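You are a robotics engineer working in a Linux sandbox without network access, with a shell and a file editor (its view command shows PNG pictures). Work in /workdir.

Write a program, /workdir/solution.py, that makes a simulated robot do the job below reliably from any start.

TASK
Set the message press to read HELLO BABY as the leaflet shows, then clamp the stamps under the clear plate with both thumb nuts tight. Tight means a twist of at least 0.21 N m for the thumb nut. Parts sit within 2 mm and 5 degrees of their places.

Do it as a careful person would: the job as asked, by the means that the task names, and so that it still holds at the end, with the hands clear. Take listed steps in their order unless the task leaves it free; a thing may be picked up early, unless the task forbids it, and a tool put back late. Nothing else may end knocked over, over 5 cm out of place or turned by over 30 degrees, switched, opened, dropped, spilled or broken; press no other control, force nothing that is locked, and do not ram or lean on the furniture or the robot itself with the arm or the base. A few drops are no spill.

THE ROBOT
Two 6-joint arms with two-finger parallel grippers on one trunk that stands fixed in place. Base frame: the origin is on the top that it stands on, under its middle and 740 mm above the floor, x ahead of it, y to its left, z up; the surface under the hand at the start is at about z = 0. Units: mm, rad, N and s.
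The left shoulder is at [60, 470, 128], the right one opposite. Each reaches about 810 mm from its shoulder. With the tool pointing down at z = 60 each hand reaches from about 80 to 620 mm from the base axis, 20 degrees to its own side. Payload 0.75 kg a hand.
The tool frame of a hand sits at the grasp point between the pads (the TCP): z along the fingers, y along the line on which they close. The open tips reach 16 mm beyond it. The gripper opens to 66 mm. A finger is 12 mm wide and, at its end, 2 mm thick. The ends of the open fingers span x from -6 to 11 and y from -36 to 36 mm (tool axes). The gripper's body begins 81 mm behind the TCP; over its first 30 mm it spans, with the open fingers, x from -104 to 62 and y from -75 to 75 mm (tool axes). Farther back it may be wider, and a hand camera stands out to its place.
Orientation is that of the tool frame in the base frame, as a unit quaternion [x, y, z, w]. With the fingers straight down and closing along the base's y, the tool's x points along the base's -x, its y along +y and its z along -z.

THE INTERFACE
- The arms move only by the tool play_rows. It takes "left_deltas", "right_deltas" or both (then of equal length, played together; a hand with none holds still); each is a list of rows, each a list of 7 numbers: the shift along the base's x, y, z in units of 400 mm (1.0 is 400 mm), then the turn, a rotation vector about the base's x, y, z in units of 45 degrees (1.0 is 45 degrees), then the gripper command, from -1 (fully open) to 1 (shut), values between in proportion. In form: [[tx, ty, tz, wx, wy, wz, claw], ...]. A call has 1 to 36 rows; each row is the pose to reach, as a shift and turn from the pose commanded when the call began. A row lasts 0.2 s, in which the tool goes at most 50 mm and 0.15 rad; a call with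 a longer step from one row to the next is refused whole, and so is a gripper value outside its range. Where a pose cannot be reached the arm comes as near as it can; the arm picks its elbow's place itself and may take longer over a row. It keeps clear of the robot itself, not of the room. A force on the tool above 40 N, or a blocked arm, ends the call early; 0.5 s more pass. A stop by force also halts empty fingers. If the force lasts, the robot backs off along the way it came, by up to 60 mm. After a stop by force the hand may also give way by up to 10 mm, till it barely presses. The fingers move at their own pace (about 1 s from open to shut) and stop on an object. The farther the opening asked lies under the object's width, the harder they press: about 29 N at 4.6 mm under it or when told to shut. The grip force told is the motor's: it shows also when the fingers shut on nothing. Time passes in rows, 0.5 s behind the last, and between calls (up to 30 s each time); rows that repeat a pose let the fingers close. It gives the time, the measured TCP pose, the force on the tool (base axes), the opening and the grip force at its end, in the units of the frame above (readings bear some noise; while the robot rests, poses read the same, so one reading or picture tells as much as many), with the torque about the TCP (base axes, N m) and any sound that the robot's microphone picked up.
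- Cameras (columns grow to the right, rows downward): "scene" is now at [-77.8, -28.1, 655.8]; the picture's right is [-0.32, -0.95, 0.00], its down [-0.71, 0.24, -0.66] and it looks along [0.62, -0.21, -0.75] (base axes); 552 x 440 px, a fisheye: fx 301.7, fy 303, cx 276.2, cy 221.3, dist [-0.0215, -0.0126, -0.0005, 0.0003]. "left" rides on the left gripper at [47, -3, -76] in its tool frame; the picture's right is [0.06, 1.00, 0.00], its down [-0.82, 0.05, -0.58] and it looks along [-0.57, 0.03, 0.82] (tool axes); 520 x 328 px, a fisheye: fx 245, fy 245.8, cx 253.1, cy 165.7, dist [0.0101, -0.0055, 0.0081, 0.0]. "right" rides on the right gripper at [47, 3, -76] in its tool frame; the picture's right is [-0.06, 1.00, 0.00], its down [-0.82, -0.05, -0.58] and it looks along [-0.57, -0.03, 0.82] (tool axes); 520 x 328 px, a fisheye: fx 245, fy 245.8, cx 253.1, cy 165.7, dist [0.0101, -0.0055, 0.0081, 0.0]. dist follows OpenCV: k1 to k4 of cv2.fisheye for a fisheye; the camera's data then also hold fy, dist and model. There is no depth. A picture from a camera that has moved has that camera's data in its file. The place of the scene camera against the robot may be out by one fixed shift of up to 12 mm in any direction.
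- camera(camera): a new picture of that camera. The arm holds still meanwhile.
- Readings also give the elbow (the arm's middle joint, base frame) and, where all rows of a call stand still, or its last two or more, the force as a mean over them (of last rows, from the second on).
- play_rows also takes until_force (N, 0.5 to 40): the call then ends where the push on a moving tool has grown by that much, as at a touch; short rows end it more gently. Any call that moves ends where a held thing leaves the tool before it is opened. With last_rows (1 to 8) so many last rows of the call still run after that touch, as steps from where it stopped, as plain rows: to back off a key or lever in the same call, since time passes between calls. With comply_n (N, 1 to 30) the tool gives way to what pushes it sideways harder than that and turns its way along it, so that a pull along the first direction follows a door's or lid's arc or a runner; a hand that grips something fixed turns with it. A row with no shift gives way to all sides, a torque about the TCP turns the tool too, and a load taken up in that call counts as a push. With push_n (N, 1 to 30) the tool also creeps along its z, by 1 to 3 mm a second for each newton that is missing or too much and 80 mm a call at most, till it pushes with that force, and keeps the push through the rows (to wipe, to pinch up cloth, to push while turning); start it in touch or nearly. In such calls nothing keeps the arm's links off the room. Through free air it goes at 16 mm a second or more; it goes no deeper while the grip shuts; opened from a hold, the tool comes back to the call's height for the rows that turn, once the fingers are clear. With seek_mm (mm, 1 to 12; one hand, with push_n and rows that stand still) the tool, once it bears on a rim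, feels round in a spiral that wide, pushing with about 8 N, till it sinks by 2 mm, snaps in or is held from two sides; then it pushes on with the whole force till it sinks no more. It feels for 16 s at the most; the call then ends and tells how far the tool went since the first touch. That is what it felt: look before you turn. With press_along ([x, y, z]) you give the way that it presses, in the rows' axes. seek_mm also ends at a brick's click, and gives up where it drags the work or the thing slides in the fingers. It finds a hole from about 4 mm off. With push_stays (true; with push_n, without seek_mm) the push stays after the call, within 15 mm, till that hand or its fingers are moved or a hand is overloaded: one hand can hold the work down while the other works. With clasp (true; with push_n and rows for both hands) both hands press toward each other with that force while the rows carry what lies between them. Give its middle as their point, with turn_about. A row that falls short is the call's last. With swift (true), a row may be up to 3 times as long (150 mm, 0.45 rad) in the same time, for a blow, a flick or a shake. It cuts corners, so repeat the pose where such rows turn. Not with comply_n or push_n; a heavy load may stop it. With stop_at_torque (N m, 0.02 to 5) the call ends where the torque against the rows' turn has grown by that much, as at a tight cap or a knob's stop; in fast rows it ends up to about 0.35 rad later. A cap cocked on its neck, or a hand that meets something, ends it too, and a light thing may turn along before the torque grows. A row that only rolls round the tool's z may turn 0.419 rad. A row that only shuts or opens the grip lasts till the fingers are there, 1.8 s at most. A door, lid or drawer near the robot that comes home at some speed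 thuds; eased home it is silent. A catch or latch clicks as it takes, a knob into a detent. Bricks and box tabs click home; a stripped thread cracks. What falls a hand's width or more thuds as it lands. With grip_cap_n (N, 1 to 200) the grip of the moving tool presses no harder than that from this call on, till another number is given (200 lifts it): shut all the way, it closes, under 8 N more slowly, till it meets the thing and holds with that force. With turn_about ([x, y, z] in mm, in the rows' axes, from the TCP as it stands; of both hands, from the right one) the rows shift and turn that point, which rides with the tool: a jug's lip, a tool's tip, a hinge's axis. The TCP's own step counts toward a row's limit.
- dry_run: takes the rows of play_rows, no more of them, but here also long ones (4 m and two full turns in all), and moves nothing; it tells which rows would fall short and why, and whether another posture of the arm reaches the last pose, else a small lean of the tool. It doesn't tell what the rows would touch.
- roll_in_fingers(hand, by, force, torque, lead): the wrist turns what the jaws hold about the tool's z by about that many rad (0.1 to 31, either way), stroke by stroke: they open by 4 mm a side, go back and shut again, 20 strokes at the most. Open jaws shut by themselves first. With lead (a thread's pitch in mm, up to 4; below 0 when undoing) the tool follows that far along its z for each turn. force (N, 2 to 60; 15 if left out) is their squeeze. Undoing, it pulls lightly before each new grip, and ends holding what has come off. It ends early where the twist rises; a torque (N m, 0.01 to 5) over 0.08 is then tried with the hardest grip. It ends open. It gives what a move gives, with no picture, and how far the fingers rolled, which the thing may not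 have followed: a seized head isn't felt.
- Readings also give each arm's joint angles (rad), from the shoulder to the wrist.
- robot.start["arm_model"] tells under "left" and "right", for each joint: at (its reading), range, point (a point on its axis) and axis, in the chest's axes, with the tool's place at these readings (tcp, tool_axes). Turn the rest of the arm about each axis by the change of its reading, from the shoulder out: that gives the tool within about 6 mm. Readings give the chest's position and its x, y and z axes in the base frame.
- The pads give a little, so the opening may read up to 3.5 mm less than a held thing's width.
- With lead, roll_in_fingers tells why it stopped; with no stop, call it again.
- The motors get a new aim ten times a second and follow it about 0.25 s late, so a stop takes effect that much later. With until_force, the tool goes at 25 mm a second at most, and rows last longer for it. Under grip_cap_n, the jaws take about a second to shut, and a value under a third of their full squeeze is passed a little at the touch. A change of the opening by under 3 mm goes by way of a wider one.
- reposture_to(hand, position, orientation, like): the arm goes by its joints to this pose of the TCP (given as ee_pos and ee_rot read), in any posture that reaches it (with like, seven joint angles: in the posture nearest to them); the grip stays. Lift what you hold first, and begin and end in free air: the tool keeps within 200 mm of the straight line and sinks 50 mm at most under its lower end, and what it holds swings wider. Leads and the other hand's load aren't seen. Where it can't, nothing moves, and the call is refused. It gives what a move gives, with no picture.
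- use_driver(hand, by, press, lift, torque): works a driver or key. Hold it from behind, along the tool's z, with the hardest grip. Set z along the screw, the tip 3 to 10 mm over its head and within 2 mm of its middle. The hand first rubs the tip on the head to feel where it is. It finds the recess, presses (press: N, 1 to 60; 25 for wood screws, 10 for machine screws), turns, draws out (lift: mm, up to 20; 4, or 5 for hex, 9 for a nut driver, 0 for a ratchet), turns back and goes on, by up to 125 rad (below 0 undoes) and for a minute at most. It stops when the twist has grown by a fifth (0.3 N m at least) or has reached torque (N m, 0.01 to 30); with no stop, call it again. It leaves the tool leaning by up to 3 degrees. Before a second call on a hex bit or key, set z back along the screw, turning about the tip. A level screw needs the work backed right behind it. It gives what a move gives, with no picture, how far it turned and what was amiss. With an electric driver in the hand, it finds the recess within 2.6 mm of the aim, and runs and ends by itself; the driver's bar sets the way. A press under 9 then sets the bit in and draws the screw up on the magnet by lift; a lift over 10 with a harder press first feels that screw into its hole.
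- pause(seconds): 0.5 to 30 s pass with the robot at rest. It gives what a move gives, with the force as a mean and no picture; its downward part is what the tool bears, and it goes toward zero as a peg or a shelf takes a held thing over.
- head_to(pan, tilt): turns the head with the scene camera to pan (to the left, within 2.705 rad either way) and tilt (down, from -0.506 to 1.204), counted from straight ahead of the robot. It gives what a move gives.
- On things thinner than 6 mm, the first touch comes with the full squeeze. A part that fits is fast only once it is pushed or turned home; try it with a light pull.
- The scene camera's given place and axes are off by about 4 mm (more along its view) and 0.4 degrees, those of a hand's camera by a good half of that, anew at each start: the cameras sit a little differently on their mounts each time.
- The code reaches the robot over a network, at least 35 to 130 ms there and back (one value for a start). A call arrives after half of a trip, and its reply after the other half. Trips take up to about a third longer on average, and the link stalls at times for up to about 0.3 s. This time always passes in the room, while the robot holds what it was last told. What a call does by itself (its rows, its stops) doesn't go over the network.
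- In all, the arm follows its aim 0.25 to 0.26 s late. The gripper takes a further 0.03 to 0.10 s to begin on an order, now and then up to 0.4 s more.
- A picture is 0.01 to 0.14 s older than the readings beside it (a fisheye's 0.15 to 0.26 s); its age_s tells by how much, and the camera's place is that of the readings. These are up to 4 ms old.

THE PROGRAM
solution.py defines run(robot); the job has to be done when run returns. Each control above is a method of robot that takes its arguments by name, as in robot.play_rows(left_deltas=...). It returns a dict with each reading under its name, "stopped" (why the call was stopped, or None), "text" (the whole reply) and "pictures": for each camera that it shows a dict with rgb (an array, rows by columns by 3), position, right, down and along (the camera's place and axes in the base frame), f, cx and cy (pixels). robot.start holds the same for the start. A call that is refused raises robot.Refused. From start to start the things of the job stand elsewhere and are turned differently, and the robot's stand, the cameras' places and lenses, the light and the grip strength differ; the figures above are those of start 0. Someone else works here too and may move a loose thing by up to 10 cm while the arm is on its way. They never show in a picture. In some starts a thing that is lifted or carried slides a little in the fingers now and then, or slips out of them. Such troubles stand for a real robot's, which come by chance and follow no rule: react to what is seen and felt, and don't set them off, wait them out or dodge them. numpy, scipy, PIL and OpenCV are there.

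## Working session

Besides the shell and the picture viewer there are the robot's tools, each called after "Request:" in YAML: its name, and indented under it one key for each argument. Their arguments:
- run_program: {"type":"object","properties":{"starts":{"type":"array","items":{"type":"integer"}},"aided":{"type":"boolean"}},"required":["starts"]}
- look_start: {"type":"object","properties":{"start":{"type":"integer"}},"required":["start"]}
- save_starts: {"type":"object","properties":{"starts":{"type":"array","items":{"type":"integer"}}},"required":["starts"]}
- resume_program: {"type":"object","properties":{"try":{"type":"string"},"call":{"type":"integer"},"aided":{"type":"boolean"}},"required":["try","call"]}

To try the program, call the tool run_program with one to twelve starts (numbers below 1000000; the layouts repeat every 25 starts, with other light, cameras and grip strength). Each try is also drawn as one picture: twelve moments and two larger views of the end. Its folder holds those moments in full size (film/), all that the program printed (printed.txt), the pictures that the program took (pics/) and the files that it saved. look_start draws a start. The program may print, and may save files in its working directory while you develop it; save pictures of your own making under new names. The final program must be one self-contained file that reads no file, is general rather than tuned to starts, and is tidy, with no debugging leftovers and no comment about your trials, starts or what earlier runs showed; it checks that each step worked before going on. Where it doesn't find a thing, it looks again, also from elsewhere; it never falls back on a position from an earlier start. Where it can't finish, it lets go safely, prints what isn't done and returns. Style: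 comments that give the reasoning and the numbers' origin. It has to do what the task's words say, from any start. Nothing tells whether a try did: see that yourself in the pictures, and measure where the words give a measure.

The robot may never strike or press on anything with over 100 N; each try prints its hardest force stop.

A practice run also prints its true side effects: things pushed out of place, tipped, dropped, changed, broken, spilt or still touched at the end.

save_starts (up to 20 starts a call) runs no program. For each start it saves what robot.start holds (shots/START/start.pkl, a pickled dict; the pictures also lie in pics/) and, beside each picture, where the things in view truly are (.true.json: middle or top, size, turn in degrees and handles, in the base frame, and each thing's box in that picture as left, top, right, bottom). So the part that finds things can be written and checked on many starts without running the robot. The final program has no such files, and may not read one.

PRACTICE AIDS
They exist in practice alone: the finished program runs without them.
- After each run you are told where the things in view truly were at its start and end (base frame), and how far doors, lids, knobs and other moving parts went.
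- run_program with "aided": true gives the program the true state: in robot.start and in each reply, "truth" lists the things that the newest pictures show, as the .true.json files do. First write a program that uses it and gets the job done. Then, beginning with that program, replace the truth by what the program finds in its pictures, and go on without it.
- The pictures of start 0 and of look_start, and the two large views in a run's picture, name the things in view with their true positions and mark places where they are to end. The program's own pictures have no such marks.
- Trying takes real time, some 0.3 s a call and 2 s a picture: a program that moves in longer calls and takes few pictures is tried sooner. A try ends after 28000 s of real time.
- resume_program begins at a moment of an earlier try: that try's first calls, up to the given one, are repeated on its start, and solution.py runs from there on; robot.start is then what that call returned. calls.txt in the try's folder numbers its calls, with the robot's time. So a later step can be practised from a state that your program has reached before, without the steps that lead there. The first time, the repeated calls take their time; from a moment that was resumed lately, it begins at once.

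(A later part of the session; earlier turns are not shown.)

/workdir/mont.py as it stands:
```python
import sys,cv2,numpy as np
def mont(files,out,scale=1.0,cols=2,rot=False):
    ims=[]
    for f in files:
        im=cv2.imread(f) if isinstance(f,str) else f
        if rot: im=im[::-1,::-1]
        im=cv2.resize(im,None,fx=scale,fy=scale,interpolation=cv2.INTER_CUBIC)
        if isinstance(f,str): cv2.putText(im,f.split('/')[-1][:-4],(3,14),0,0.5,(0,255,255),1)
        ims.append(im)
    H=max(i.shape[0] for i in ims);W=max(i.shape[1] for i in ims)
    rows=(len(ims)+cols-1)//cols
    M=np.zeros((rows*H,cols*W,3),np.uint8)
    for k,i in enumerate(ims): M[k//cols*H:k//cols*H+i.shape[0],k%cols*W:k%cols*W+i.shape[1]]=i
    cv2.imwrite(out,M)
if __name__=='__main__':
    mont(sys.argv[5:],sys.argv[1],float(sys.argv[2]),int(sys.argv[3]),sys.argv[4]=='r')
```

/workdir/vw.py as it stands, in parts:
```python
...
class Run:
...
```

```bash
cd /workdir; cat runs/014_start13/printed.txt; cut -c1-200 runs/014_start13/notes.txt | head -150
```

```text
[c0 v-1 t0] checkpoint 215
[c0 v-1 t0] MOVE plate [487.04 173.95   0.82] left 0.09 42.4 True [301.44 -31.07]
[c2 v0 t339]   plate 0.95
[c2 v0 t339] measure plate [ 0.39  0.03 -0.07  3.83 -4.47  1.23]
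[c4 v0 t342] gripped plate 27.1 -1.15
[c5 v1 t342]   load 0.69 0.71 [-1.92  0.26 -0.51  3.81 27.98  2.75] 27.1
[c7 v2 t347]   load 0.76 0.76 [  0.94  -0.26   0.36   2.56 -23.33  -0.34] 27.1
[c7 v2 t347]   press 0.9 243 [-0.7  -0.34 -0.   -3.3  -2.32  2.83]
[c9 v3 t348]   load 0.9 0.9 [ 0.01  0.06  0.1  -2.5  -3.06  0.09] 27.1
[c9 v3 t348]   press 0.88 222 [ 0.16 -0.26 -0.28 -3.48 -3.34  3.39]
[c9 v3 t348] insert 0 10.5 [-0.08  0.73  7.16 -8.62 -1.17  2.54] -3.7
[c11 v4 t350]   load 0.88 0.88 [ 0.01 -0.05 -0.01  0.76 -0.04  0.29] 27.1
[c11 v4 t350]   press 0.87 223 [-0.28 -0.42  0.   -3.39 -2.9   1.57]
[c11 v4 t350] insert 0 1.5 [ 0.1   0.74  5.16 -0.39  4.79  2.42] 3.69
[c13 v5 t352]   load 0.87 0.87 [-0.06  0.03 -0.14  2.52  0.73 -0.74] 27.1
[c13 v5 t352]   press 0.89 241 [ 0.11 -0.44  1.63 -6.22 -2.09  1.51]
[c15 v6 t353]   load 0.87 0.87 [ 0.09 -0.05  0.19 -2.11 -1.56  0.4 ] 27.1
[c15 v6 t353]   press 0.87 231 [-0.81 -0.61 -0.25 -4.18 -5.32  2.34]
[c15 v6 t353] insert 1 10.5 [ 0.19 -0.94 12.04 -5.12 -8.16  1.84] -0.54
[c17 v7 t355]   load 0.88 0.88 [-0.02  0.02 -0.06 -1.71 -0.59 -0.17] 27.1
[c17 v7 t355]   press 0.86 221 [-0.27 -0.34 -0.31 -3.76 -8.56  2.06]
[c17 v7 t355] insert 1 1.5 [-0.93  0.42  3.46 -1.76 -5.44  1.65] 0.08
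[c19 v8 t357]   load 0.77 0.77 [ 0.03  0.    0.09 -2.16  1.19  0.92] 27.1
[c19 v8 t357]   press 0.89 254 [ 0.03 -0.47  1.1  -8.21 -7.24  1.49]
[c21 v9 t359]   load 0.87 0.87 [-0.03  0.   -0.06  3.41  0.77 -0.36] 27.1
[c21 v9 t359]   press 0.86 230 [-0.04  0.04  0.41 -4.18 -5.52  3.05]
[c21 v9 t359] insert 2 10.5 [ 0.06  0.64 11.55  7.31  3.35  0.25] 0.44
[c23 v10 t360]   load 0.86 0.86 [-0.01 -0.03 -0.13 -0.08 -4.5  -0.61] 27.1
[c23 v10 t360]   press 0.84 223 [ 0.31 -0.03  0.3  -4.33 -4.53  4.02]
[c23 v10 t360] insert 2 1.5 [0.41 0.08 3.74 7.55 1.15 0.48] 1.59
[c25 v11 t362]   load 0.75 0.75 [-0.   -0.05  0.06 -2.89  3.62  0.77] 27.1
[c25 v11 t362]   press 0.88 245 [ 0.68 -0.11  0.93 -5.94 -4.93  1.77]
[c27 v12 t364]   load 0.88 0.88 [ 0.04  0.1   0.18  2.27  1.03 -0.22] 27.1
[c27 v12 t364]   press 0.88 234 [-1.   -0.28  0.27 -4.94 -5.38  1.84]
[c27 v12 t364] insert 3 10.5 [-1.14  0.43 14.85  7.44 -2.17  2.82] 3.51
[c29 v13 t365]   load 0.67 0.67 [ 0.05 -0.01 -0.05  0.31 -1.41  0.06] 27.1
[c29 v13 t365]   press 0.89 258 [-0.29  0.06 -0.47 -3.43 -7.65 -0.45]
[c31 v14 t367]   load 0.88 0.88 [-0.08 -0.04  0.04 -0.51 -0.1  -1.54] 27.1
[c31 v14 t367]   press 0.86 233 [-0.33 -0.57  0.6  -6.4  -5.5   1.92]
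[c31 v14 t367] insert 4 10.5 [-0.05 -0.87 12.1  -0.79  0.83 -2.22] 2.64
[c33 v15 t369]   load 0.87 0.87 [-0.03  0.03 -0.2   1.22 -1.65  1.44] 27.1
[c33 v15 t369]   press 0.86 226 [-0.02  0.05 -0.31 -4.04 -5.93  2.03]
[c33 v15 t369] insert 4 1.5 [-0.04 -0.84  3.61  1.92  0.53 -1.2 ] 2.49
[c35 v16 t371]   load 0.78 0.78 [ 0.01  0.05  0.14 -1.54  3.39  0.36] 27.1
[c35 v16 t371]   press 0.87 247 [ 0.27 -0.48  0.42 -7.76 -9.46  4.57]
[c37 v17 t372]   load 0.88 0.88 [-0.03 -0.07  0.09 -2.96  1.04 -0.94] 27.1
[c37 v17 t372]   press 0.87 232 [ 0.01 -0.32  0.41 -5.87 -7.71  1.36]
[c37 v17 t372] insert 5 10.5 [-0.32  0.76 13.98  4.98  2.07  0.45] 3.38
[c39 v18 t374]   load 0.7 0.71 [ 0.02 -0.08 -0.    0.03 -0.29  0.11] 27.1
[c39 v18 t374]   press 0.89 256 [-0.37 -0.16 -1.34 -4.03 -8.87  1.2 ]
[c41 v19 t376]   load 0.87 0.87 [ 0.05  0.03 -0.01  0.56 -2.25  1.06] 27.1
[c41 v19 t376]   press 0.87 228 [-0.84  0.44 -1.68 -3.26 -5.63  1.26]
[c41 v19 t376] insert 6 10.5 [-0.69  0.69  8.39  0.89 -1.78  1.67] -2.44
[c43 v20 t377]   load 0.86 0.86 [-0.01 -0.09  0.14 -0.99  5.27 -0.65] 27.1
[c43 v20 t377]   press 0.84 230 [ 0.03 -0.08  0.14 -5.05 -3.66  1.81]
[c43 v20 t377] insert 6 1.5 [-0.11 -0.16  0.42 -0.94  8.09  0.24] 0.26
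[c47 v21 t381]   press 0.84 283 [-0.6  -0.4   0.6  -5.77 -4.14  1.42]
[c47 v21 t381]   plate 0.83
[c47 v21 t381] measure plate [ 0.61  0.64  0.94  4.39 -5.52  0.62]
[c47 v21 t381] seated? plate [ 0.11 -0.13  0.3  -2.73 -2.09  1.22]
[c47 v21 t381] checkpoint 262
[c47 v21 t381] MOVE nut [150.29 -73.21   0.2 ] left 0.03 41.8 True [301.71  52.93]
[c49 v22 t387]   nut 0.91
[c49 v22 t387] measure nut [ 0.28  1.28  0.53 -1.08  3.34  8.13]
[c51 v22 t391] gripped nut 25.4 -3.41
[c52 v23 t391]   load 0.95 0.96 [ 0.51 -1.43  3.29  4.87 12.25 -4.23] 25.4
[c54 v24 t394]   load 0.9 0.9 [-0.06  0.14 -0.19 12.74  5.61  1.93] 25.4
[c54 v24 t394]   press 0.76 191 [-0.95 -0.15 -0.28 -2.04 -9.15 -1.24]
[c56 v25 t396]   load 0.91 0.92 [-0.09  0.15  0.15 11.29  8.47  0.53] 25.0
[c56 v25 t396]   press 0.77 219 [-0.14  0.35  0.01 -1.21 -6.94  0.68]
[c56 v25 t396] insert 0 0.2 [-0.04  0.59  0.28 13.63 12.13 -2.71] 0.28
[c61 v26 t407]   press 0.87 189 [  0.7    0.07   0.76   2.3  -11.04   1.67]
[c61 v26 t407]   nut 0.85
[c61 v26 t407] measure nut [ -0.52  -0.95   0.59 -58.56 -44.29  -5.07]
[c61 v26 t407] seated? nut [ 0.22 -0.04 -1.36  4.1   9.34  0.  ]
[c61 v26 t407] checkpoint 276
[c61 v26 t407] MOVE nut [ 442.24 -255.88    0.16] right 0.52 41.8 True [ 301.18 -115.07]
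[c65 v27 t419]   nut 0.93
[c65 v27 t419] measure nut [ -0.3   -1.07   1.37  12.67   2.63 -15.08]
[c67 v27 t423] gripped nut 24.9 -0.18
[c68 v28 t423]   load 0.96 0.96 [-0.53 -0.2  -0.23 -0.4   6.16 -3.17] 24.9
[c70 v29 t426]   load 0.95 0.95 [-0.11 -0.1   0.09 -4.59 10.46 -2.64] 24.9
[c70 v29 t426]   press 0.79 202 [ 0.67 -0.5  -0.56  1.54 -0.99 -3.49]
[c72 v30 t428]   load 0.96 0.96 [-0.11 -0.1  -0.02 -7.98 10.62 -0.29] 24.9
[c72 v30 t428]   press 0.85 200 [ 1.14 -0.35 -0.34  0.01 -4.75 -4.09]
[c72 v30 t428] insert 0 0.2 [-0.47 -0.46  0.54 -6.   14.12 -4.01] 0.72
[c77 v31 t438]   press 0.89 135 [ 0.64  1.36  1.16  3.    0.53 -4.53]
[c77 v31 t438]   nut 0.87
[c77 v31 t438] measure nut [  1.16  -0.11  -0.19   9.02 -39.02   5.6 ]
[c77 v31 t438] seated? nut [ 0.09  0.07 -1.72 -4.27  1.65  0.  ]
[c79 v31 t450] checkpoint 294
[c80 v32 t450]   press 0.83 273 [ 1.4   0.44 -0.05 -0.65 -3.68  0.06]
[c80 v32 t450]   nut 0.93
[c80 v32 t450] measure nut [-0.2   1.22 -0.28  0.67 -3.24  0.98]
[c82 v32 t454] regrip [  0.18 -83.81  44.31] 0.47 4.26 25.1 -2.59 -0.5 [1.5, 3.2, 7.1] -0.06
[c84 v32 t464] fast 2.9 2897.0 M [0.02, 0.22, 0.13] F [0.2, 0.1, 5.8] 25.1 []
[c85 v32 t466] open 2.9 2897.0 M [0.05, -0.1, 0.0] F [-0.7, -1.1, -0.4] 45.9 []
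[c87 v32 t477] back -2.5 -2508.0 M [0.12, -0.09, -0.08] F [0.1, 2.4, -0.5] 45.9 []
[c87 v32 t477] checkpoint 302
[c88 v33 t477]   press 0.79 239 [ 0.66 -0.46 -0.2   5.86  1.27  0.31]
[c88 v33 t477]   nut 0.93
[c88 v33 t477] measure nut [ 1.18  0.54 -0.66  0.18  7.02  6.95]
[c90 v33 t480] regrip [  0.31 -83.87  44.35] 0.31 4.64 25.3 -2.61 1.59 [4.3, 8.2, 0.1] -0.06
[c92 v33 t491] fast 2.9 2887.0 M [-0.23, -0.21, 0.2] F [4.3, 6.4, 0.6] 25.3 []
[c93 v33 t493] open 2.9 2887.0 M [0.05, -0.13, 0.01] F [-0.6, -0.4, -1.0] 46.2 []
[c95 v33 t504] back -2.5 -2503.0 M [0.13, -0.01, -0.14] F [2.7, 4.1, -1.9] 46.2 []
[c95 v33 t504] checkpoint 310
[c96 v34 t504]   press 0.84 266 [ 0.39 -0.02 -0.15  4.9  -1.58  0.51]
[c96 v34 t504]   nut 0.93
[c96 v34 t504] measure nut [  0.01  -0.4   -0.77   3.04  -4.13 -13.41]
[c98 v34 t507] regrip [  0.38 -84.1   43.46] 0.52 3.86 25.3 -2.59 1.72 [2.1, 3.9, -0.8] -0.09
[c100 v34 t518] fast 2.9 2885.0 M [-0.09, -0.21, 0.14] F [2.5, 2.8, 0.3] 25.2 []
[c101 v34 t520] open 2.9 2885.0 M [0.04, -0.09, 0.0] F [-1.4, -1.5, 0.0] 46.4 []
[c103 v34 t531] back -2.5 -2501.0 M [-0.08, 0.11, -0.14] F [2.5, 3.4, -0.1] 46.4 []
[c103 v34 t531] checkpoint 318
[c104 v35 t531]   press 0.81 251 [ 0.65  0.52 -0.2   5.79 -2.09 -2.84]
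[c104 v35 t531]   nut 0.95
[c104 v35 t531] measure nut [-0.28 -0.38 -1.22  2.65  1.15 14.91]
[c106 v35 t534] regrip [  0.33 -84.16  42.35] 0.62 4.91 25.4 -2.6 -3.04 [-0.7, -1.4, 1.7] -0.01
[c108 v35 t545] fast 2.9 2894.0 M [-0.02, 0.18, 0.11] F [0.1, -1.5, 5.3] 25.4 []
[c109 v35 t547] open 2.9 2894.0 M [0.03, -0.14, -0.03] F [-1.2, -1.4, 0.1] 46.1 []
[c111 v35 t557] back -2.5 -2494.0 M [0.06, -0.11, -0.11] F [-0.1, 0.5, -0.4] 46.1 []
[c111 v35 t557] checkpoint 326
[c112 v36 t557]   press 0.81 226 [ 0.67  0.32 -0.28 -1.44 -1.41 -0.66]
[c112 v36 t557]   nut 0.95
[c112 v36 t557] measure nut [ -0.35  -0.21  -0.96  -1.34   2.32 -11.55]
[c114 v36 t561] regrip [  0.16 -83.86  40.87] 0.15 4.12 25.5 -2.59 -2.25 [0.2, -0.3, 0.7] -0.11
[c115 v36 t563] slow -2.44 -2435.0 M [0.24, 0.19, 0.12] F [-3.8, -5.7, 0.2] 25.5 []
[c116 v36 t565] slow -2.29 -2293.0 M [-0.16, 0.19, 0.11] F [-0.3, -0.5, 1.6] 25.5 []
[c117 v36 t567] slow -2.14 -2147.0 M [0.24, -0.21, 0.13] F [-4.0, -5.8, -0.9] 25.5 []
[c118 v36 t569] slow -1.99 -1990.0 M [-0.12, 0.21, 0.16] F [1.1, 1.7, 2.9] 25.5 []
[c119 v36 t571] slow -1.84 -1838.0 M [0.22, 0.13, 0.13] F [-3.4, -4.0, -0.1] 25.5 []
[c120 v36 t574] slow -1.69 -1689.0 M [0.08, -0.09, 0.2] F [-1.3, -2.1, -0.4] 25.5 []
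[c121 v36 t576] slow -1.54 -1539.0 M [0.11, -0.04, 0.16] F [-1.9, -2.4, 0.0] 25.5 []
[c122 v36 t578] slow -1.39 -1391.0 M [0.14, -0.12, 0.16] F [-2.1, -2.8, 0.4] 25.5 []
[c123 v36 t580] slow -1.24 -1244.0 M [0.08, -0.1, 0.19] F [-0.8, -2.2, -0.2] 25.5 []
[c124 v36 t582] slow -1.09 -1084.0 M [0.39, 0.02, 0.13] F [-1.7, -4.4, 0.5] 25.5 []
[c125 v36 t584] slow -0.94 -944.0 M [-0.22, -0.04, 0.13] F [0.8, 2.2, -0.5] 25.5 []
[c126 v36 t587] slow -0.79 -785.0 M [0.28, -0.12, 0.11] F [0.2, -1.5, -0.1] 25.5 []
[c127 v36 t589] slow -0.64 -634.0 M [0.35, 0.01, 0.12] F [0.5, 0.9, 0.1] 25.5 []
[c128 v36 t591] slow -0.49 -476.0 M [0.38, -0.05, 0.08] F [0.7, 0.3, -0.1] 25.5 []
[c129 v36 t593] slow -0.34 -339.0 M [0.29, -0.25, 0.19] F [-1.3, -3.0, 0.7] 25.5 []
[c130 v36 t595] slow -0.19 -188.0 M [0.33, -0.23, 0.17] F [0.7, -1.2, 1.3] 25.5 []
[c131 v36 t597] slow -0.04 -40.0 M [0.26, -0.21, 0.21] F [2.2, 0.3, -0.6] 25.5 []
[c132 v36 t600] slow 0.11 108.0 M [0.28, -0.23, 0.19] F [1.3, 0.1, -0.1] 25.5 []
[c133 v36 t602] slow 0.26 260.0 M [0.34, -0.31, 0.14] F [1.0, -3.1, -0.6] 25.5 []
[c134 v36 t604] slow 0.41 410.0 M [0.29, -0.26, 0.14] F [1.2, -1.2, 0.2] 25.5 []
[c135 v36 t606] slow 0.56 559.0 M [0.3, -0.24, 0.18] F [0.6, -1.9, -0.8] 25.5 []
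[c136 v36 t608] slow 0.71 702.0 M [0.01, -0.1, 0.17] F [2.5, 0.5, 0.0] 25.5 []
[c137 v36 t610] slow 0.86 855.0 M [0.12, -0.18, 0.17] F [2.4, 0.3, 0.2] 25.5 []
```

View /workdir/runs/014_start13/film.png

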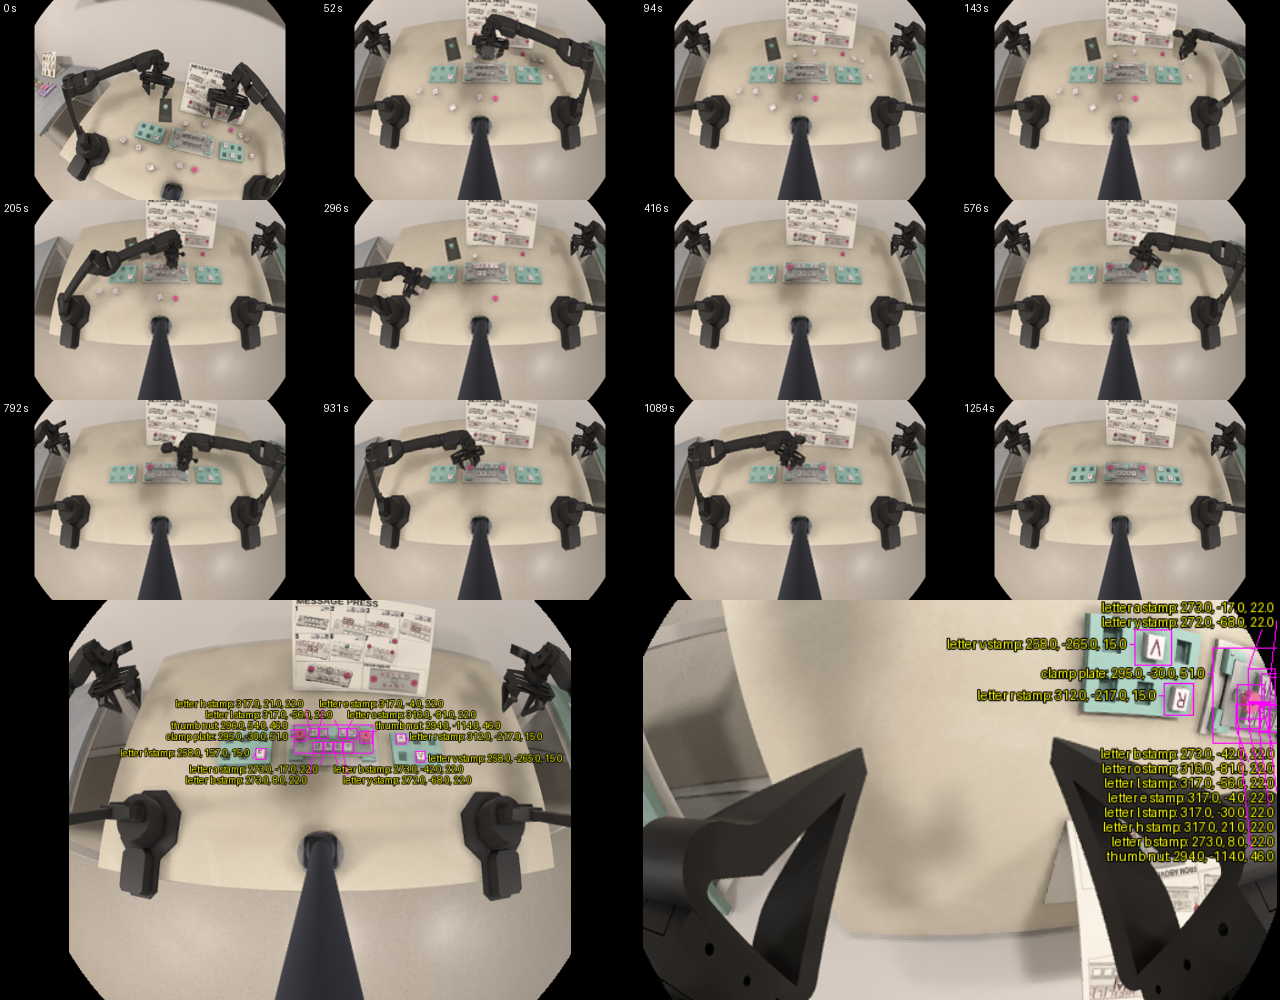

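```bash
cd /workdir; sed -n '150,$p' runs/014_start13/notes.txt | grep -v "  press\|  nut\|measure nut\|checkpoint" | sed -E 's/M \[[^,]*, [^,]*, ([^]]*)\]/Mz \1/' | cut -c1-140 | awk '{ if ($4=="slow") {printf "%s:%s(%d) ", $5,$8,$6-$5*1000} else print "\n" $0}' | cut -c1-1500
```

```text
0.86:0.17(-5) 1.01:0.13(-3) 1.16:0.15(-6) 1.31:0.11(-3) 1.46:0.11(-1) 1.61:0.16(-6) 1.76:0.18(-8) 1.91:0.16(-6) 2.06:0.19(-7) 2.21:0.17(-20) 2.36:0.14(-11) 2.51:0.11(-7) 2.66:0.13(-11) 2.81:0.14(-10) 2.9:0.16(-15) 
[c152 v36 t642] open 2.9 2885.0 Mz 0.1 F [1.3, 0.8, -0.2] 46.6 []

[c154 v36 t652] back -2.5 -2503.0 Mz -0.11 F [0.8, 1.1, -1.0] 46.6 []

[c157 v37 t656] regrip [  0.18 -83.75  39.77] 0.28 4.43 25.3 -2.59 -2.97 [1.6, -0.6, -0.8] -0.12
-2.44:0.18(-19) -2.29:0.18(-12) -2.15:0.15(-2) -2.0:0.14(-5) -1.84:0.11(-5) -1.7:0.09(11) -1.54:0.08(-5) -1.4:0.05(2) -1.25:0.09(14) -1.09:0.16(-6) -0.94:0.11(-2) -0.8:0.12(2) -0.65:0.13(2) -0.49:0.05(5) -0.34:0.18(-2) -0.2:0.07(12) -0.04:0.08(5) 0.1:0.16(1) 0.26:0.12(-9) 0.41:0.16(-12) 0.56:0.17(-12) 0.7:0.1(3) 0.85:0.12(3) 1.0:0.15(5) 1.16:0.17(-13) 1.3:0.17(0) 1.46:0.1(-11) 1.6:0.19(-8) 1.75:0.19(-10) 1.91:0.14(-23) 2.06:0.16(-18) 2.21:0.21(-21) 2.35:0.14(-11) 2.5:0.09(-9) 2.65:0.08(-6) 2.81:0.09(-12) 2.9:0.13(-6) 
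[c195 v37 t738] open 2.9 2894.0 Mz 0.02 F [-1.7, -2.6, -0.5] 46.1 []

[c197 v37 t748] back -2.5 -2510.0 Mz -0.08 F [1.4, 2.9, -0.2] 46.1 []

[c200 v38 t752] regrip [  0.02 -83.87  38.92] 0.17 5.08 25.3 -2.61 -5.1 [2.0, 5.3, 1.7] -0.06
-2.46:0.14(-13) -2.31:0.21(-10) -2.16:0.16(-8) -2.01:0.19(-8) -1.86:0.2(-13) -1.71:0.13(-7) -1.56:0.17(-2) -1.41:0.11(5) -1.26:0.19(2) -1.11:0.19(0) -0.96:0.19(0) -0.81:0.23(-2) -0.78:0.18(0) -0.63:0.18(0) -0.48:0.2(-3) -0.33:0.42(-3) -0.3:0.48(-14) -0.27:0.42(-1) -0.24:0.5(-13) -0.21:0.47(-10) -0.18:0.46(-10) -0.15:0.51(-18) -0.12:0.37(-7) -0.09:0.48(-11) -0.06:0.49(-12) -0.03:0.45(-7) 0.0:0.44(-3) 0.03:0.46(-7) 0.06:0.48(-8) 0.09:0.46(-3) 0.12:0.38(-8) 0.15:0.37(-7) 0.18:0.38(-12) 0.21:0.4(-11) 0.24:0.17(3) 0.39:0.21(-10) 0.54:0.3(-6) 0.57:0.29(-6) 0.6:0.35(-7) 0.63:0.38(-5) 0.66:0.18(-4) 0.81:0.66(-16) 
[c243 v38 t834] open 0.81 808.0 Mz 0.12 F [-2.1, -3.4, 0.0] 46.3 []

[c244 v38 t841] back -2.5 -2506.0 Mz -0.09 F [2.2, 2.4, -0.1] 46.3 []

[c252 v40 t858] regrip [ 0.33 83.69 44.64] 0.75 18.92 25.0 -2.58 0.79 [0.2, 1.3, 4.2] -0.07

[c254 v40 t869] fast 2.9 2887.0 Mz 0.16 F [1.8, -1.5, 3.9] 25.2 []

[c255 v40 t871] open 2.9 2887.0 Mz -0.02 F [2.0, -3.4, 0.8] 46.2 []

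[c257 v40 t882] back -2.5 -2499.0 Mz -0.1 F [-1.3, 1.3, -0.1] 46.2 []

[c260 v41 t885] regrip [ 0.3  83.58 43.91] 1.02 20.95 25.3 -2.61 -3.38 [0.3, 0.8, 2.0] -0.14

[c262 v41 t896] fast 2.9 2889.0 Mz 0.11 F [0.7, -3.8, 1.4] 25.3 []

[c263 v41 t897] open 2.9 2892.0 Mz 0.05 F [0.9, -2.3, 0.5] 46.4 []

[c265 v41 t908] back -2.5 -2499.0 Mz -0.1 F [-0.8, -2.2, 0.0] 46.4 []

[c268 v42 t911] regrip [ 0.36 83.47 43.31] 1.16 20.63 25.1 -2.61 0.17 [5.3, -9.4, 0.0] -0.11

[c270 v42 t922] fast 2.9 2892.0 Mz 0.1 F [2.2, -3.3, 0.2] 25.1 []

[c271 v42 t923] open 2.9 2894.0 Mz 0.13 F [0.8, -3.2, -1.2] 46.1 []

[c273 v42 t934] back -2.5 -2499.0 Mz -0.07 F [2.8, -5.9, -1.2] 46.1 []

[c276 v43 t937] regrip [ 0.32 83.53 42.41] 1.32 20.48 25.5 -2.61 1.77 [4.1, -5.9, 1.0] -0.01

[c278 v43 t948] fast 2.9 2885.0 Mz 0.13 F [3.0, -5.9, -0.1] 25.1 []

[c279 v43 t949] open 2.9 2894.0 Mz 0.16 F [2.8, -5.8, -1.1] 46.2 []

[c281 v43 t960] back -2.5 -2498.0 Mz -0.07 F [3.5, -7.3, 0.7] 46.2 []

[c284 v44 t963] regrip [ 0.31 83.58 41.44] 1.25 20.92 25.4 -2.62 0.61 [-2.2, 3.0, -0.7] 0.02
-2.47:0.09(-8) -2.32:0.09(-7) -2.17:0.07(-3) -2.02:0.12(-3) -1.87:0.11(-4) -1.72:0.06(-3) -1.57:0.15(-13) -1.42:0.12(-2) -1.27:0.06(-13) -1.12:0.11(-7) -0.97:0.1(-11) -0.82:0.18(-14) -0.67:0.11(-5) -0.52:0.14(-11) -0.37:0.11(-7) -0.22:0.1(-14) -0.07:0.16(-19) 0.08:0.08(-8) 0.23:0.1(-7) 0.38:0.17(-20) 0.53:0.1(-6) 0.68:0.13(-19) 0.83:0.1(-17) 0.98:0.08(-17) 1.13:0.12(-15) 1.28:0.14(-20) 1.43:0.12(-20) 1.58:0.12(-21) 1.73:0.04(-11) 1.88:0.11(-18) 2.03:0.1(-20) 2.18:0.08(-16) 2.33:0.11(-19) 2.48:0.11(-21) 2.63:0.09(-21) 2.78:0.15(-17) 2.9:0.1(-15) 
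[c322 v44 t1044] open 2.9 2887.0 Mz 0.07 F [0.7, -1.0, -0.3] 46.1 []

[c324 v44 t1055] back -2.5 -2494.0 Mz -0.11 F [2.3, -3.5, 0.0] 46.1 []

[c327 v45 t1058] regrip [ 0.35 83.62 40.08] 1.25 20.14 25.3 -2.61 -0.4 [0.3, 1.6, 0.7] 0.0
-2.46:0.06(-3) -2.31:0.08(-8) -2.16:0.09(-4) -2.01:0.08(-11) -1.86:0.1(-4) -1.71:0.12(-13) -1.56:0.11(-9) -1.41:0.14(-9) -1.26:0.12(-9) -1.11:0.11(-5) -0.96:0.09(-14) -0.81:0.11(-7) -0.66:0.1(-8) -0.51:0.12(-8) -0.36:0.16(-14) -0.21:0.15(-12) -0.06:0.12(-17) 0.09:0.16(-18) 0.24:0.11(-11) 0.39:0.13(-16) 0.54:0.16(-15) 0.69:0.14(-22) 0.84:0.15(-18) 0.99:0.08(-14) 1.14:0.13(-16) 1.29:0.1(-14) 1.44:0.1(-14) 1.59:0.1(-16) 1.74:0.09(-12) 1.89:0.12(-14) 2.04:0.12(-14) 2.19:0.17(-21) 2.34:0.07(-13) 2.49:0.07(-12) 2.64:0.08(-17) 2.79:0.15(-22) 2.9:0.11(-6) 
[c365 v45 t1140] open 2.9 2894.0 Mz 0.03 F [2.1, -3.5, 1.0] 46.4 []

[c367 v45 t1151] back -2.5 -2492.0 Mz -0.15 F [2.0, -5.2, 0.4] 46.4 []

[c370 v46 t1154] regrip [ 0.29 83.65 39.23] 1.01 19.09 25.2 -2.59 -2.08 [0.1, -0.9, 4.5] -0.05
-2.44:0.11(0) -2.29:0.17(-3) -2.13:0.13(-15) -1.99:0.08(-5) -1.83:0.14(-20) -1.69:0.11(-5) -1.53:0.13(-13) -1.39:0.12(-3) -1.24:0.12(1) -1.08:0.1(-18) -0.94:0.13(-1) -0.79:0.16(-4) -0.64:0.14(-2) -0.48:0.24(-19) -0.46:0.21(-3) -0.3:0.28(-12) -0.28:0.32(-4) -0.24:0.31(-18) -0.21:0.35(-22) -0.18:0.37(-17) -0.15:0.34(-18) -0.12:0.42(-20) -0.1:0.43(-12) -0.07:0.47(-9) -0.04:0.47(-11) -0.01:0.46(-18) 0.03:0.47(-21) 0.06:0.49(-27) 0.09:0.49(-34) 0.12:0.57(-29) 
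[c401 v46 t1214] open 0.12 115.0 Mz -0.05 F [-1.9, 3.4, 0.1] 45.7 []

[c402 v46 t1220] back -2.5 -2492.0 Mz -0.08 F [4.2, -7.1, 0.6] 45.7 []

[c410 v48 t1238] regrip [  0.2  -84.11  39.49] 0.37 37.99 25.1 -2.4 -2.54 [1.1, 3.9, 5.3] 0.15
-2.25:0.67(-15) 
[c412 v48 t1241] open -2.25 -2244.0 Mz 0.13 F [-0.4, -0.3, 1.5] 46.1 []

[c413 v48 t1243] back -2.5 -2506.0 Mz -0.08 F [2.1, 3.2, 1.4] 46.1 []
```

```bash
cd /workdir; grep "slow" runs/014_start13/notes.txt | awk '{c=substr($1,3)+0; if((c>=212&&c<=243)||(c>=380)) print}' | cut -c1-140; cat > an34.py <<'E'
from vw import *
R=Run('014_start13')
for c in list(range(213,245))+list(range(380,412)):
    n,k,r=R.L[c]
    if n!='play_rows': continue
    h='right' if 'right_deltas' in k else 'left'
    T=[t for t in r.get('truth',[]) if 'nut' in t['name'] or 'press' in t['name']]
    print(c,r[h+'_joint angles'][6],r[h+'_moment'][2],r[h+'_grip_width'],r[h+'_finger_force'],[(t['centre'],t['yaw']) for t in T])
E
python an34.py
```

```text
[c212 v38 t778] slow -0.81 -812.0 M [0.05, -0.03, 0.23] F [5.0, 7.4, -0.2] 25.4 []
[c213 v38 t779] slow -0.78 -780.0 M [0.28, -0.24, 0.18] F [0.8, 3.4, -0.4] 25.4 []
[c214 v38 t782] slow -0.63 -630.0 M [0.17, -0.08, 0.18] F [4.7, 7.2, 0.5] 25.4 []
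[c215 v38 t784] slow -0.48 -483.0 M [0.13, -0.05, 0.2] F [5.0, 6.0, -0.2] 25.4 []
[c216 v38 t786] slow -0.33 -333.0 M [0.26, 0.0, 0.42] F [4.9, 4.8, 0.5] 25.5 []
[c217 v38 t788] slow -0.3 -314.0 M [0.25, -0.14, 0.48] F [3.3, 3.8, 0.1] 25.5 []
[c218 v38 t790] slow -0.27 -271.0 M [0.07, -0.02, 0.42] F [5.1, 6.2, -0.2] 25.5 []
[c219 v38 t791] slow -0.24 -253.0 M [0.21, -0.29, 0.5] F [3.7, 5.6, -0.5] 25.4 []
[c220 v38 t793] slow -0.21 -220.0 M [0.11, 0.05, 0.47] F [5.6, 8.3, -0.1] 25.4 []
[c221 v38 t795] slow -0.18 -190.0 M [0.24, -0.31, 0.46] F [2.7, 2.4, -0.9] 25.7 []
[c222 v38 t797] slow -0.15 -168.0 M [0.08, -0.34, 0.51] F [3.4, 2.0, -0.2] 25.8 []
[c223 v38 t798] slow -0.12 -127.0 M [0.18, 0.05, 0.37] F [5.3, 4.7, 0.2] 25.9 []
[c224 v38 t800] slow -0.09 -101.0 M [-0.17, -0.04, 0.48] F [7.4, 9.5, -0.3] 25.9 []
[c225 v38 t802] slow -0.06 -72.0 M [-0.1, 0.04, 0.49] F [5.7, 7.7, 0.7] 26.4 []
[c226 v38 t804] slow -0.03 -37.0 M [-0.01, 0.06, 0.45] F [4.5, 5.2, 0.5] 26.5 []
[c227 v38 t805] slow 0.0 -3.0 M [-0.19, -0.1, 0.44] F [4.2, 5.7, 0.1] 26.6 []
[c228 v38 t807] slow 0.03 23.0 M [0.07, 0.1, 0.46] F [4.5, 4.6, -0.4] 26.4 []
[c229 v38 t809] slow 0.06 52.0 M [0.2, -0.11, 0.48] F [2.4, 2.5, -0.7] 26.5 []
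[c230 v38 t811] slow 0.09 87.0 M [0.24, 0.0, 0.46] F [1.7, -0.2, -0.5] 26.9 []
[c231 v38 t812] slow 0.12 112.0 M [0.13, -0.14, 0.38] F [1.1, 0.8, 0.3] 26.9 []
[c232 v38 t814] slow 0.15 143.0 M [0.22, -0.08, 0.37] F [0.0, -1.6, 0.9] 27.0 []
[c233 v38 t816] slow 0.18 168.0 M [0.05, -0.21, 0.38] F [-0.1, -0.6, 0.3] 27.0 []
[c234 v38 t818] slow 0.21 199.0 M [-0.1, -0.18, 0.4] F [1.6, 1.1, 0.3] 26.9 []
[c235 v38 t819] slow 0.24 243.0 M [0.01, 0.13, 0.17] F [3.2, 5.4, 4.2] 26.9 []
[c236 v38 t822] slow 0.39 380.0 M [0.04, 0.04, 0.21] F [-0.2, -0.8, 1.6] 25.6 []
[c237 v38 t824] slow 0.54 534.0 M [0.26, 0.12, 0.3] F [-0.2, -1.6, 1.3] 24.8 []
[c238 v38 t826] slow 0.57 564.0 M [0.01, 0.07, 0.29] F [-2.2, -1.7, 3.1] 24.8 []
[c239 v38 t827] slow 0.6 593.0 M [-0.01, 0.18, 0.35] F [-1.5, -1.1, 2.5] 24.8 []
[c240 v38 t829] slow 0.63 625.0 M [0.1, 0.06, 0.38] F [-2.0, -2.7, 2.9] 24.8 []
[c241 v38 t831] slow 0.66 656.0 M [0.17, 0.11, 0.18] F [-3.7, -4.3, 1.1] 24.6 []
[c242 v38 t833] slow 0.81 794.0 M [0.34, 0.13, 0.66] F [-2.9, -1.6, -0.2] 24.6 []
[c380 v46 t1176] slow -1.08 -1098.0 M [-0.18, 0.05, 0.1] F [-3.0, 4.1, 0.6] 25.2 []
[c381 v46 t1178] slow -0.94 -941.0 M [-0.35, 0.03, 0.13] F [-4.4, 5.7, 0.4] 25.2 []
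[c382 v46 t1180] slow -0.79 -794.0 M [0.15, 0.02, 0.16] F [0.4, -2.2, 3.2] 25.2 []
[c383 v46 t1182] slow -0.64 -642.0 M [0.17, 0.01, 0.14] F [-1.1, -1.4, 1.9] 25.2 []
[c384 v46 t1184] slow -0.48 -499.0 M [-0.19, -0.12, 0.24] F [-5.8, 7.0, 1.3] 25.2 []
[c385 v46 t1186] slow -0.46 -463.0 M [0.26, -0.04, 0.21] F [0.2, -1.3, 3.5] 25.2 []
[c386 v46 t1188] slow -0.3 -312.0 M [0.22, -0.05, 0.28] F [-0.8, -2.0, 3.0] 25.3 []
[c387 v46 t1190] slow -0.28 -284.0 M [-0.18, -0.06, 0.32] F [-4.0, 5.2, -0.1] 25.3 []
[c388 v46 t1192] slow -0.24 -258.0 M [0.14, 0.0, 0.31] F [-0.8, -1.1, 3.0] 25.3 []
[c389 v46 t1194] slow -0.21 -232.0 M [-0.16, -0.07, 0.35] F [-5.1, 5.1, 0.1] 25.3 []
[c390 v46 t1195] slow -0.18 -197.0 M [-0.13, -0.06, 0.37] F [-5.6, 5.4, -0.1] 25.3 []
[c391 v46 t1197] slow -0.15 -168.0 M [0.2, -0.15, 0.34] F [-1.5, -1.5, 0.5] 25.3 []
[c392 v46 t1199] slow -0.12 -140.0 M [-0.2, -0.02, 0.42] F [-4.4, 4.7, 0.5] 25.3 []
[c393 v46 t1201] slow -0.1 -112.0 M [-0.05, -0.2, 0.43] F [-5.1, 4.9, 0.0] 25.3 []
[c394 v46 t1203] slow -0.07 -79.0 M [-0.18, -0.18, 0.47] F [-5.0, 4.9, -0.4] 25.3 []
[c395 v46 t1204] slow -0.04 -51.0 M [-0.09, -0.21, 0.47] F [-6.5, 7.6, 0.3] 25.4 []
[c396 v46 t1206] slow -0.01 -28.0 M [0.2, 0.17, 0.46] F [-1.2, -1.5, 4.0] 25.4 []
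[c397 v46 t1208] slow 0.03 9.0 M [0.15, -0.11, 0.47] F [-1.6, -0.6, 2.4] 25.4 []
[c398 v46 t1210] slow 0.06 33.0 M [0.2, 0.41, 0.49] F [1.6, -4.8, 4.6] 25.6 []
[c399 v46 t1211] slow 0.09 56.0 M [-0.11, 0.32, 0.49] F [-4.4, 5.0, 0.0] 25.6 []
[c400 v46 t1213] slow 0.12 91.0 M [-0.11, 0.35, 0.57] F [-3.1, 1.7, 1.5] 25.6 []
[c411 v48 t1240] slow -2.25 -2265.0 M [0.17, -0.14, 0.67] F [0.5, -0.1, 0.5] 26.2 []
213 -0.78 0.18 25.4 33.4 [([294.0, 53.0, 52.0], -161.0), ([294.0, -115.0, 46.0], -99.0), ([294.0, -31.0, 29.0], -90.0)]
214 -0.63 0.18 25.4 32.6 [([294.0, 53.0, 52.0], -161.0), ([294.0, -115.0, 46.0], -108.0), ([294.0, -31.0, 29.0], -90.0)]
215 -0.483 0.2 25.4 32.7 [([294.0, 53.0, 52.0], -161.0), ([294.0, -115.0, 46.0], -116.0), ([294.0, -31.0, 29.0], -90.0)]
216 -0.333 0.42 25.5 33.1 [([294.0, 53.0, 52.0], -161.0), ([294.0, -115.0, 46.0], -122.0), ([294.0, -31.0, 29.0], -90.0)]
217 -0.314 0.48 25.5 33.1 [([294.0, 53.0, 52.0], -161.0), ([294.0, -115.0, 46.0], -124.0), ([294.0, -31.0, 29.0], -90.0)]
218 -0.271 0.42 25.5 32.6 [([294.0, 53.0, 52.0], -161.0), ([294.0, -115.0, 46.0], -126.0), ([294.0, -31.0, 29.0], -90.0)]
219 -0.253 0.5 25.4 33.2 [([294.0, 53.0, 52.0], -161.0), ([294.0, -115.0, 46.0], -126.0), ([294.0, -31.0, 29.0], -90.0)]
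220 -0.22 0.47 25.4 33.3 [([294.0, 53.0, 52.0], -161.0), ([294.0, -115.0, 46.0], -128.0), ([294.0, -31.0, 29.0], -90.0)]
221 -0.19 0.46 25.7 33.0 [([294.0, 53.0, 52.0], -161.0), ([294.0, -115.0, 46.0], -129.0), ([294.0, -31.0, 29.0], -90.0)]
222 -0.168 0.51 25.8 32.9 [([294.0, 53.0, 52.0], -161.0), ([294.0, -115.0, 46.0], -130.0), ([294.0, -31.0, 29.0], -90.0)]
223 -0.127 0.37 25.9 33.2 [([294.0, 53.0, 52.0], -161.0), ([294.0, -115.0, 46.0], -130.0), ([294.0, -31.0, 29.0], -90.0)]
224 -0.101 0.48 25.9 33.4 [([294.0, 53.0, 52.0], -161.0), ([294.0, -115.0, 46.0], -131.0), ([294.0, -31.0, 29.0], -90.0)]
225 -0.072 0.49 26.4 32.5 [([294.0, 53.0, 52.0], -161.0), ([294.0, -115.0, 46.0], -132.0), ([294.0, -31.0, 29.0], -90.0)]
226 -0.037 0.45 26.5 33.5 [([295.0, 53.0, 52.0], -161.0), ([294.0, -115.0, 46.0], -132.0), ([295.0, -31.0, 28.0], -90.0)]
227 -0.003 0.44 26.6 33.1 [([295.0, 53.0, 52.0], -161.0), ([294.0, -115.0, 46.0], -133.0), ([295.0, -31.0, 28.0], -90.0)]
228 0.023 0.46 26.4 33.0 [([295.0, 53.0, 52.0], -161.0), ([294.0, -115.0, 46.0], -133.0), ([295.0, -31.0, 28.0], -90.0)]
229 0.052 0.48 26.5 33.1 [([295.0, 53.0, 52.0], -161.0), ([294.0, -115.0, 46.0], -134.0), ([295.0, -31.0, 28.0], -90.0)]
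230 0.087 0.46 26.9 32.9 [([295.0, 53.0, 52.0], -161.0), ([294.0, -115.0, 46.0], -134.0), ([295.0, -31.0, 28.0], -90.0)]
231 0.112 0.38 26.9 32.9 [([295.0, 53.0, 52.0], -161.0), ([294.0, -115.0, 46.0], -135.0), ([295.0, -31.0, 28.0], -90.0)]
232 0.143 0.37 27.0 33.5 [([295.0, 53.0, 52.0], -161.0), ([294.0, -115.0, 46.0], -135.0), ([295.0, -31.0, 28.0], -90.0)]
233 0.168 0.38 27.0 32.8 [([295.0, 53.0, 52.0], -161.0), ([294.0, -115.0, 46.0], -135.0), ([295.0, -31.0, 28.0], -90.0)]
234 0.199 0.4 26.9 33.6 [([295.0, 53.0, 52.0], -161.0), ([294.0, -115.0, 46.0], -135.0), ([295.0, -31.0, 28.0], -90.0)]
235 0.243 0.17 26.9 33.5 [([295.0, 53.0, 52.0], -161.0), ([294.0, -115.0, 46.0], -136.0), ([295.0, -31.0, 28.0], -90.0)]
236 0.38 0.21 25.6 32.7 [([296.0, 54.0, 52.0], -161.0), ([294.0, -114.0, 46.0], -136.0), ([295.0, -30.0, 28.0], -90.0)]
237 0.534 0.3 24.8 32.7 [([296.0, 54.0, 52.0], -161.0), ([295.0, -114.0, 46.0], -136.0), ([295.0, -30.0, 28.0], -90.0)]
238 0.564 0.29 24.8 33.5 [([296.0, 54.0, 52.0], -161.0), ([295.0, -114.0, 46.0], -136.0), ([295.0, -30.0, 28.0], -90.0)]
239 0.593 0.35 24.8 33.6 [([296.0, 54.0, 52.0], -161.0), ([295.0, -114.0, 46.0], -136.0), ([295.0, -30.0, 28.0], -90.0)]
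240 0.625 0.38 24.8 32.7 [([296.0, 54.0, 52.0], -161.0), ([295.0, -114.0, 46.0], -137.0), ([295.0, -30.0, 28.0], -90.0)]
241 0.656 0.18 24.6 33.4 [([296.0, 54.0, 52.0], -161.0), ([295.0, -114.0, 46.0], -137.0), ([295.0, -30.0, 28.0], -90.0)]
242 0.794 0.66 24.6 33.3 [([296.0, 54.0, 52.0], -161.0), ([295.0, -114.0, 46.0], -142.0), ([295.0, -30.0, 28.0], -90.0)]
243 0.808 0.12 46.3 0.1 [([296.0, 54.0, 52.0], -161.0), ([295.0, -114.0, 46.0], -142.0), ([295.0, -30.0, 28.0], -90.0)]
244 -2.506 -0.09 46.3 0.1 [([295.0, 54.0, 52.0], -161.0), ([294.0, -114.0, 46.0], -142.0), ([295.0, -30.0, 28.0], -90.0)]
380 1.098 0.1 25.2 32.7 [([296.0, 54.0, 46.0], 24.0), ([295.0, -114.0, 46.0], -142.0), ([295.0, -30.0, 28.0], -90.0)]
381 0.941 0.13 25.2 33.2 [([296.0, 54.0, 46.0], 15.0), ([295.0, -114.0, 46.0], -142.0), ([295.0, -30.0, 28.0], -90.0)]
382 0.794 0.16 25.2 32.6 [([296.0, 54.0, 46.0], 7.0), ([295.0, -114.0, 46.0], -142.0), ([295.0, -30.0, 28.0], -90.0)]
383 0.642 0.14 25.2 32.7 [([296.0, 54.0, 46.0], -2.0), ([295.0, -114.0, 46.0], -142.0), ([295.0, -30.0, 28.0], -90.0)]
384 0.499 0.24 25.2 32.6 [([296.0, 54.0, 46.0], -10.0), ([295.0, -114.0, 46.0], -142.0), ([295.0, -30.0, 28.0], -90.0)]
385 0.463 0.21 25.2 32.8 [([296.0, 54.0, 46.0], -12.0), ([295.0, -114.0, 46.0], -142.0), ([295.0, -30.0, 28.0], -90.0)]
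386 0.312 0.28 25.3 33.3 [([296.0, 54.0, 46.0], -21.0), ([295.0, -114.0, 46.0], -142.0), ([295.0, -30.0, 28.0], -90.0)]
387 0.284 0.32 25.3 33.1 [([296.0, 54.0, 46.0], -22.0), ([294.0, -114.0, 46.0], -142.0), ([295.0, -30.0, 28.0], -90.0)]
388 0.258 0.31 25.3 32.9 [([296.0, 54.0, 46.0], -24.0), ([294.0, -114.0, 46.0], -142.0), ([295.0, -30.0, 28.0], -90.0)]
389 0.232 0.35 25.3 32.6 [([296.0, 54.0, 46.0], -25.0), ([294.0, -114.0, 46.0], -142.0), ([295.0, -30.0, 28.0], -90.0)]
390 0.197 0.37 25.3 32.9 [([296.0, 54.0, 46.0], -27.0), ([294.0, -114.0, 46.0], -142.0), ([295.0, -30.0, 28.0], -90.0)]
391 0.168 0.34 25.3 32.8 [([296.0, 54.0, 46.0], -28.0), ([294.0, -114.0, 46.0], -142.0), ([295.0, -30.0, 28.0], -90.0)]
392 0.14 0.42 25.3 32.9 [([296.0, 54.0, 46.0], -30.0), ([294.0, -114.0, 46.0], -142.0), ([295.0, -30.0, 28.0], -90.0)]
393 0.112 0.43 25.3 33.5 [([296.0, 54.0, 46.0], -31.0), ([294.0, -114.0, 46.0], -142.0), ([295.0, -30.0, 28.0], -90.0)]
394 0.079 0.47 25.3 32.8 [([296.0, 54.0, 46.0], -32.0), ([294.0, -114.0, 46.0], -142.0), ([295.0, -30.0, 28.0], -90.0)]
395 0.051 0.47 25.4 33.3 [([296.0, 54.0, 46.0], -34.0), ([294.0, -114.0, 46.0], -142.0), ([295.0, -30.0, 28.0], -90.0)]
396 0.028 0.46 25.4 33.3 [([296.0, 54.0, 46.0], -35.0), ([294.0, -114.0, 46.0], -142.0), ([295.0, -30.0, 28.0], -90.0)]
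397 -0.009 0.47 25.4 32.5 [([296.0, 54.0, 46.0], -36.0), ([294.0, -114.0, 46.0], -142.0), ([295.0, -30.0, 28.0], -90.0)]
398 -0.033 0.49 25.6 33.1 [([296.0, 54.0, 46.0], -38.0), ([294.0, -114.0, 46.0], -142.0), ([295.0, -30.0, 28.0], -90.0)]
399 -0.056 0.49 25.6 33.2 [([296.0, 54.0, 46.0], -39.0), ([294.0, -114.0, 46.0], -142.0), ([295.0, -30.0, 28.0], -90.0)]
400 -0.091 0.57 25.6 32.8 [([296.0, 54.0, 46.0], -40.0), ([294.0, -114.0, 46.0], -142.0), ([295.0, -30.0, 28.0], -90.0)]
401 -0.115 -0.05 45.7 0.1 [([296.0, 54.0, 46.0], -40.0), ([294.0, -114.0, 46.0], -142.0), ([295.0, -30.0, 28.0], -90.0)]
402 2.492 -0.08 45.7 0.1 [([296.0, 54.0, 46.0], -40.0), ([294.0, -114.0, 46.0], -142.0), ([295.0, -30.0, 28.0], -90.0)]
404 2.492 -0.06 45.7 0.1 [([296.0, 54.0, 46.0], -40.0), ([294.0, -114.0, 46.0], -142.0), ([295.0, -30.0, 28.0], -90.0)]
405 2.496 -0.11 45.7 0.1 [([296.0, 54.0, 46.0], -40.0), ([294.0, -114.0, 46.0], -142.0), ([295.0, -30.0, 28.0], -90.0)]
406 0.016 0.09 65.5 0.1 [([296.0, 54.0, 46.0], -40.0), ([294.0, -114.0, 46.0], -142.0)]
407 -2.602 -0.09 46.1 0.1 [([296.0, 54.0, 46.0], -40.0), ([294.0, -114.0, 46.0], -142.0), ([295.0, -30.0, 28.0], -90.0)]
409 -2.395 0.13 46.1 0.1 [([296.0, 54.0, 46.0], -40.0), ([294.0, -114.0, 46.0], -142.0), ([295.0, -30.0, 28.0], -90.0)]
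410 -2.395 0.15 25.1 32.5 [([295.0, 54.0, 46.0], -40.0), ([294.0, -114.0, 46.0], -142.0), ([295.0, -30.0, 28.0], -90.0)]
411 -2.265 0.67 26.2 32.8 [([296.0, 54.0, 46.0], -40.0), ([294.0, -114.0, 46.0], -143.0), ([295.0, -30.0, 28.0], -90.0)]
```

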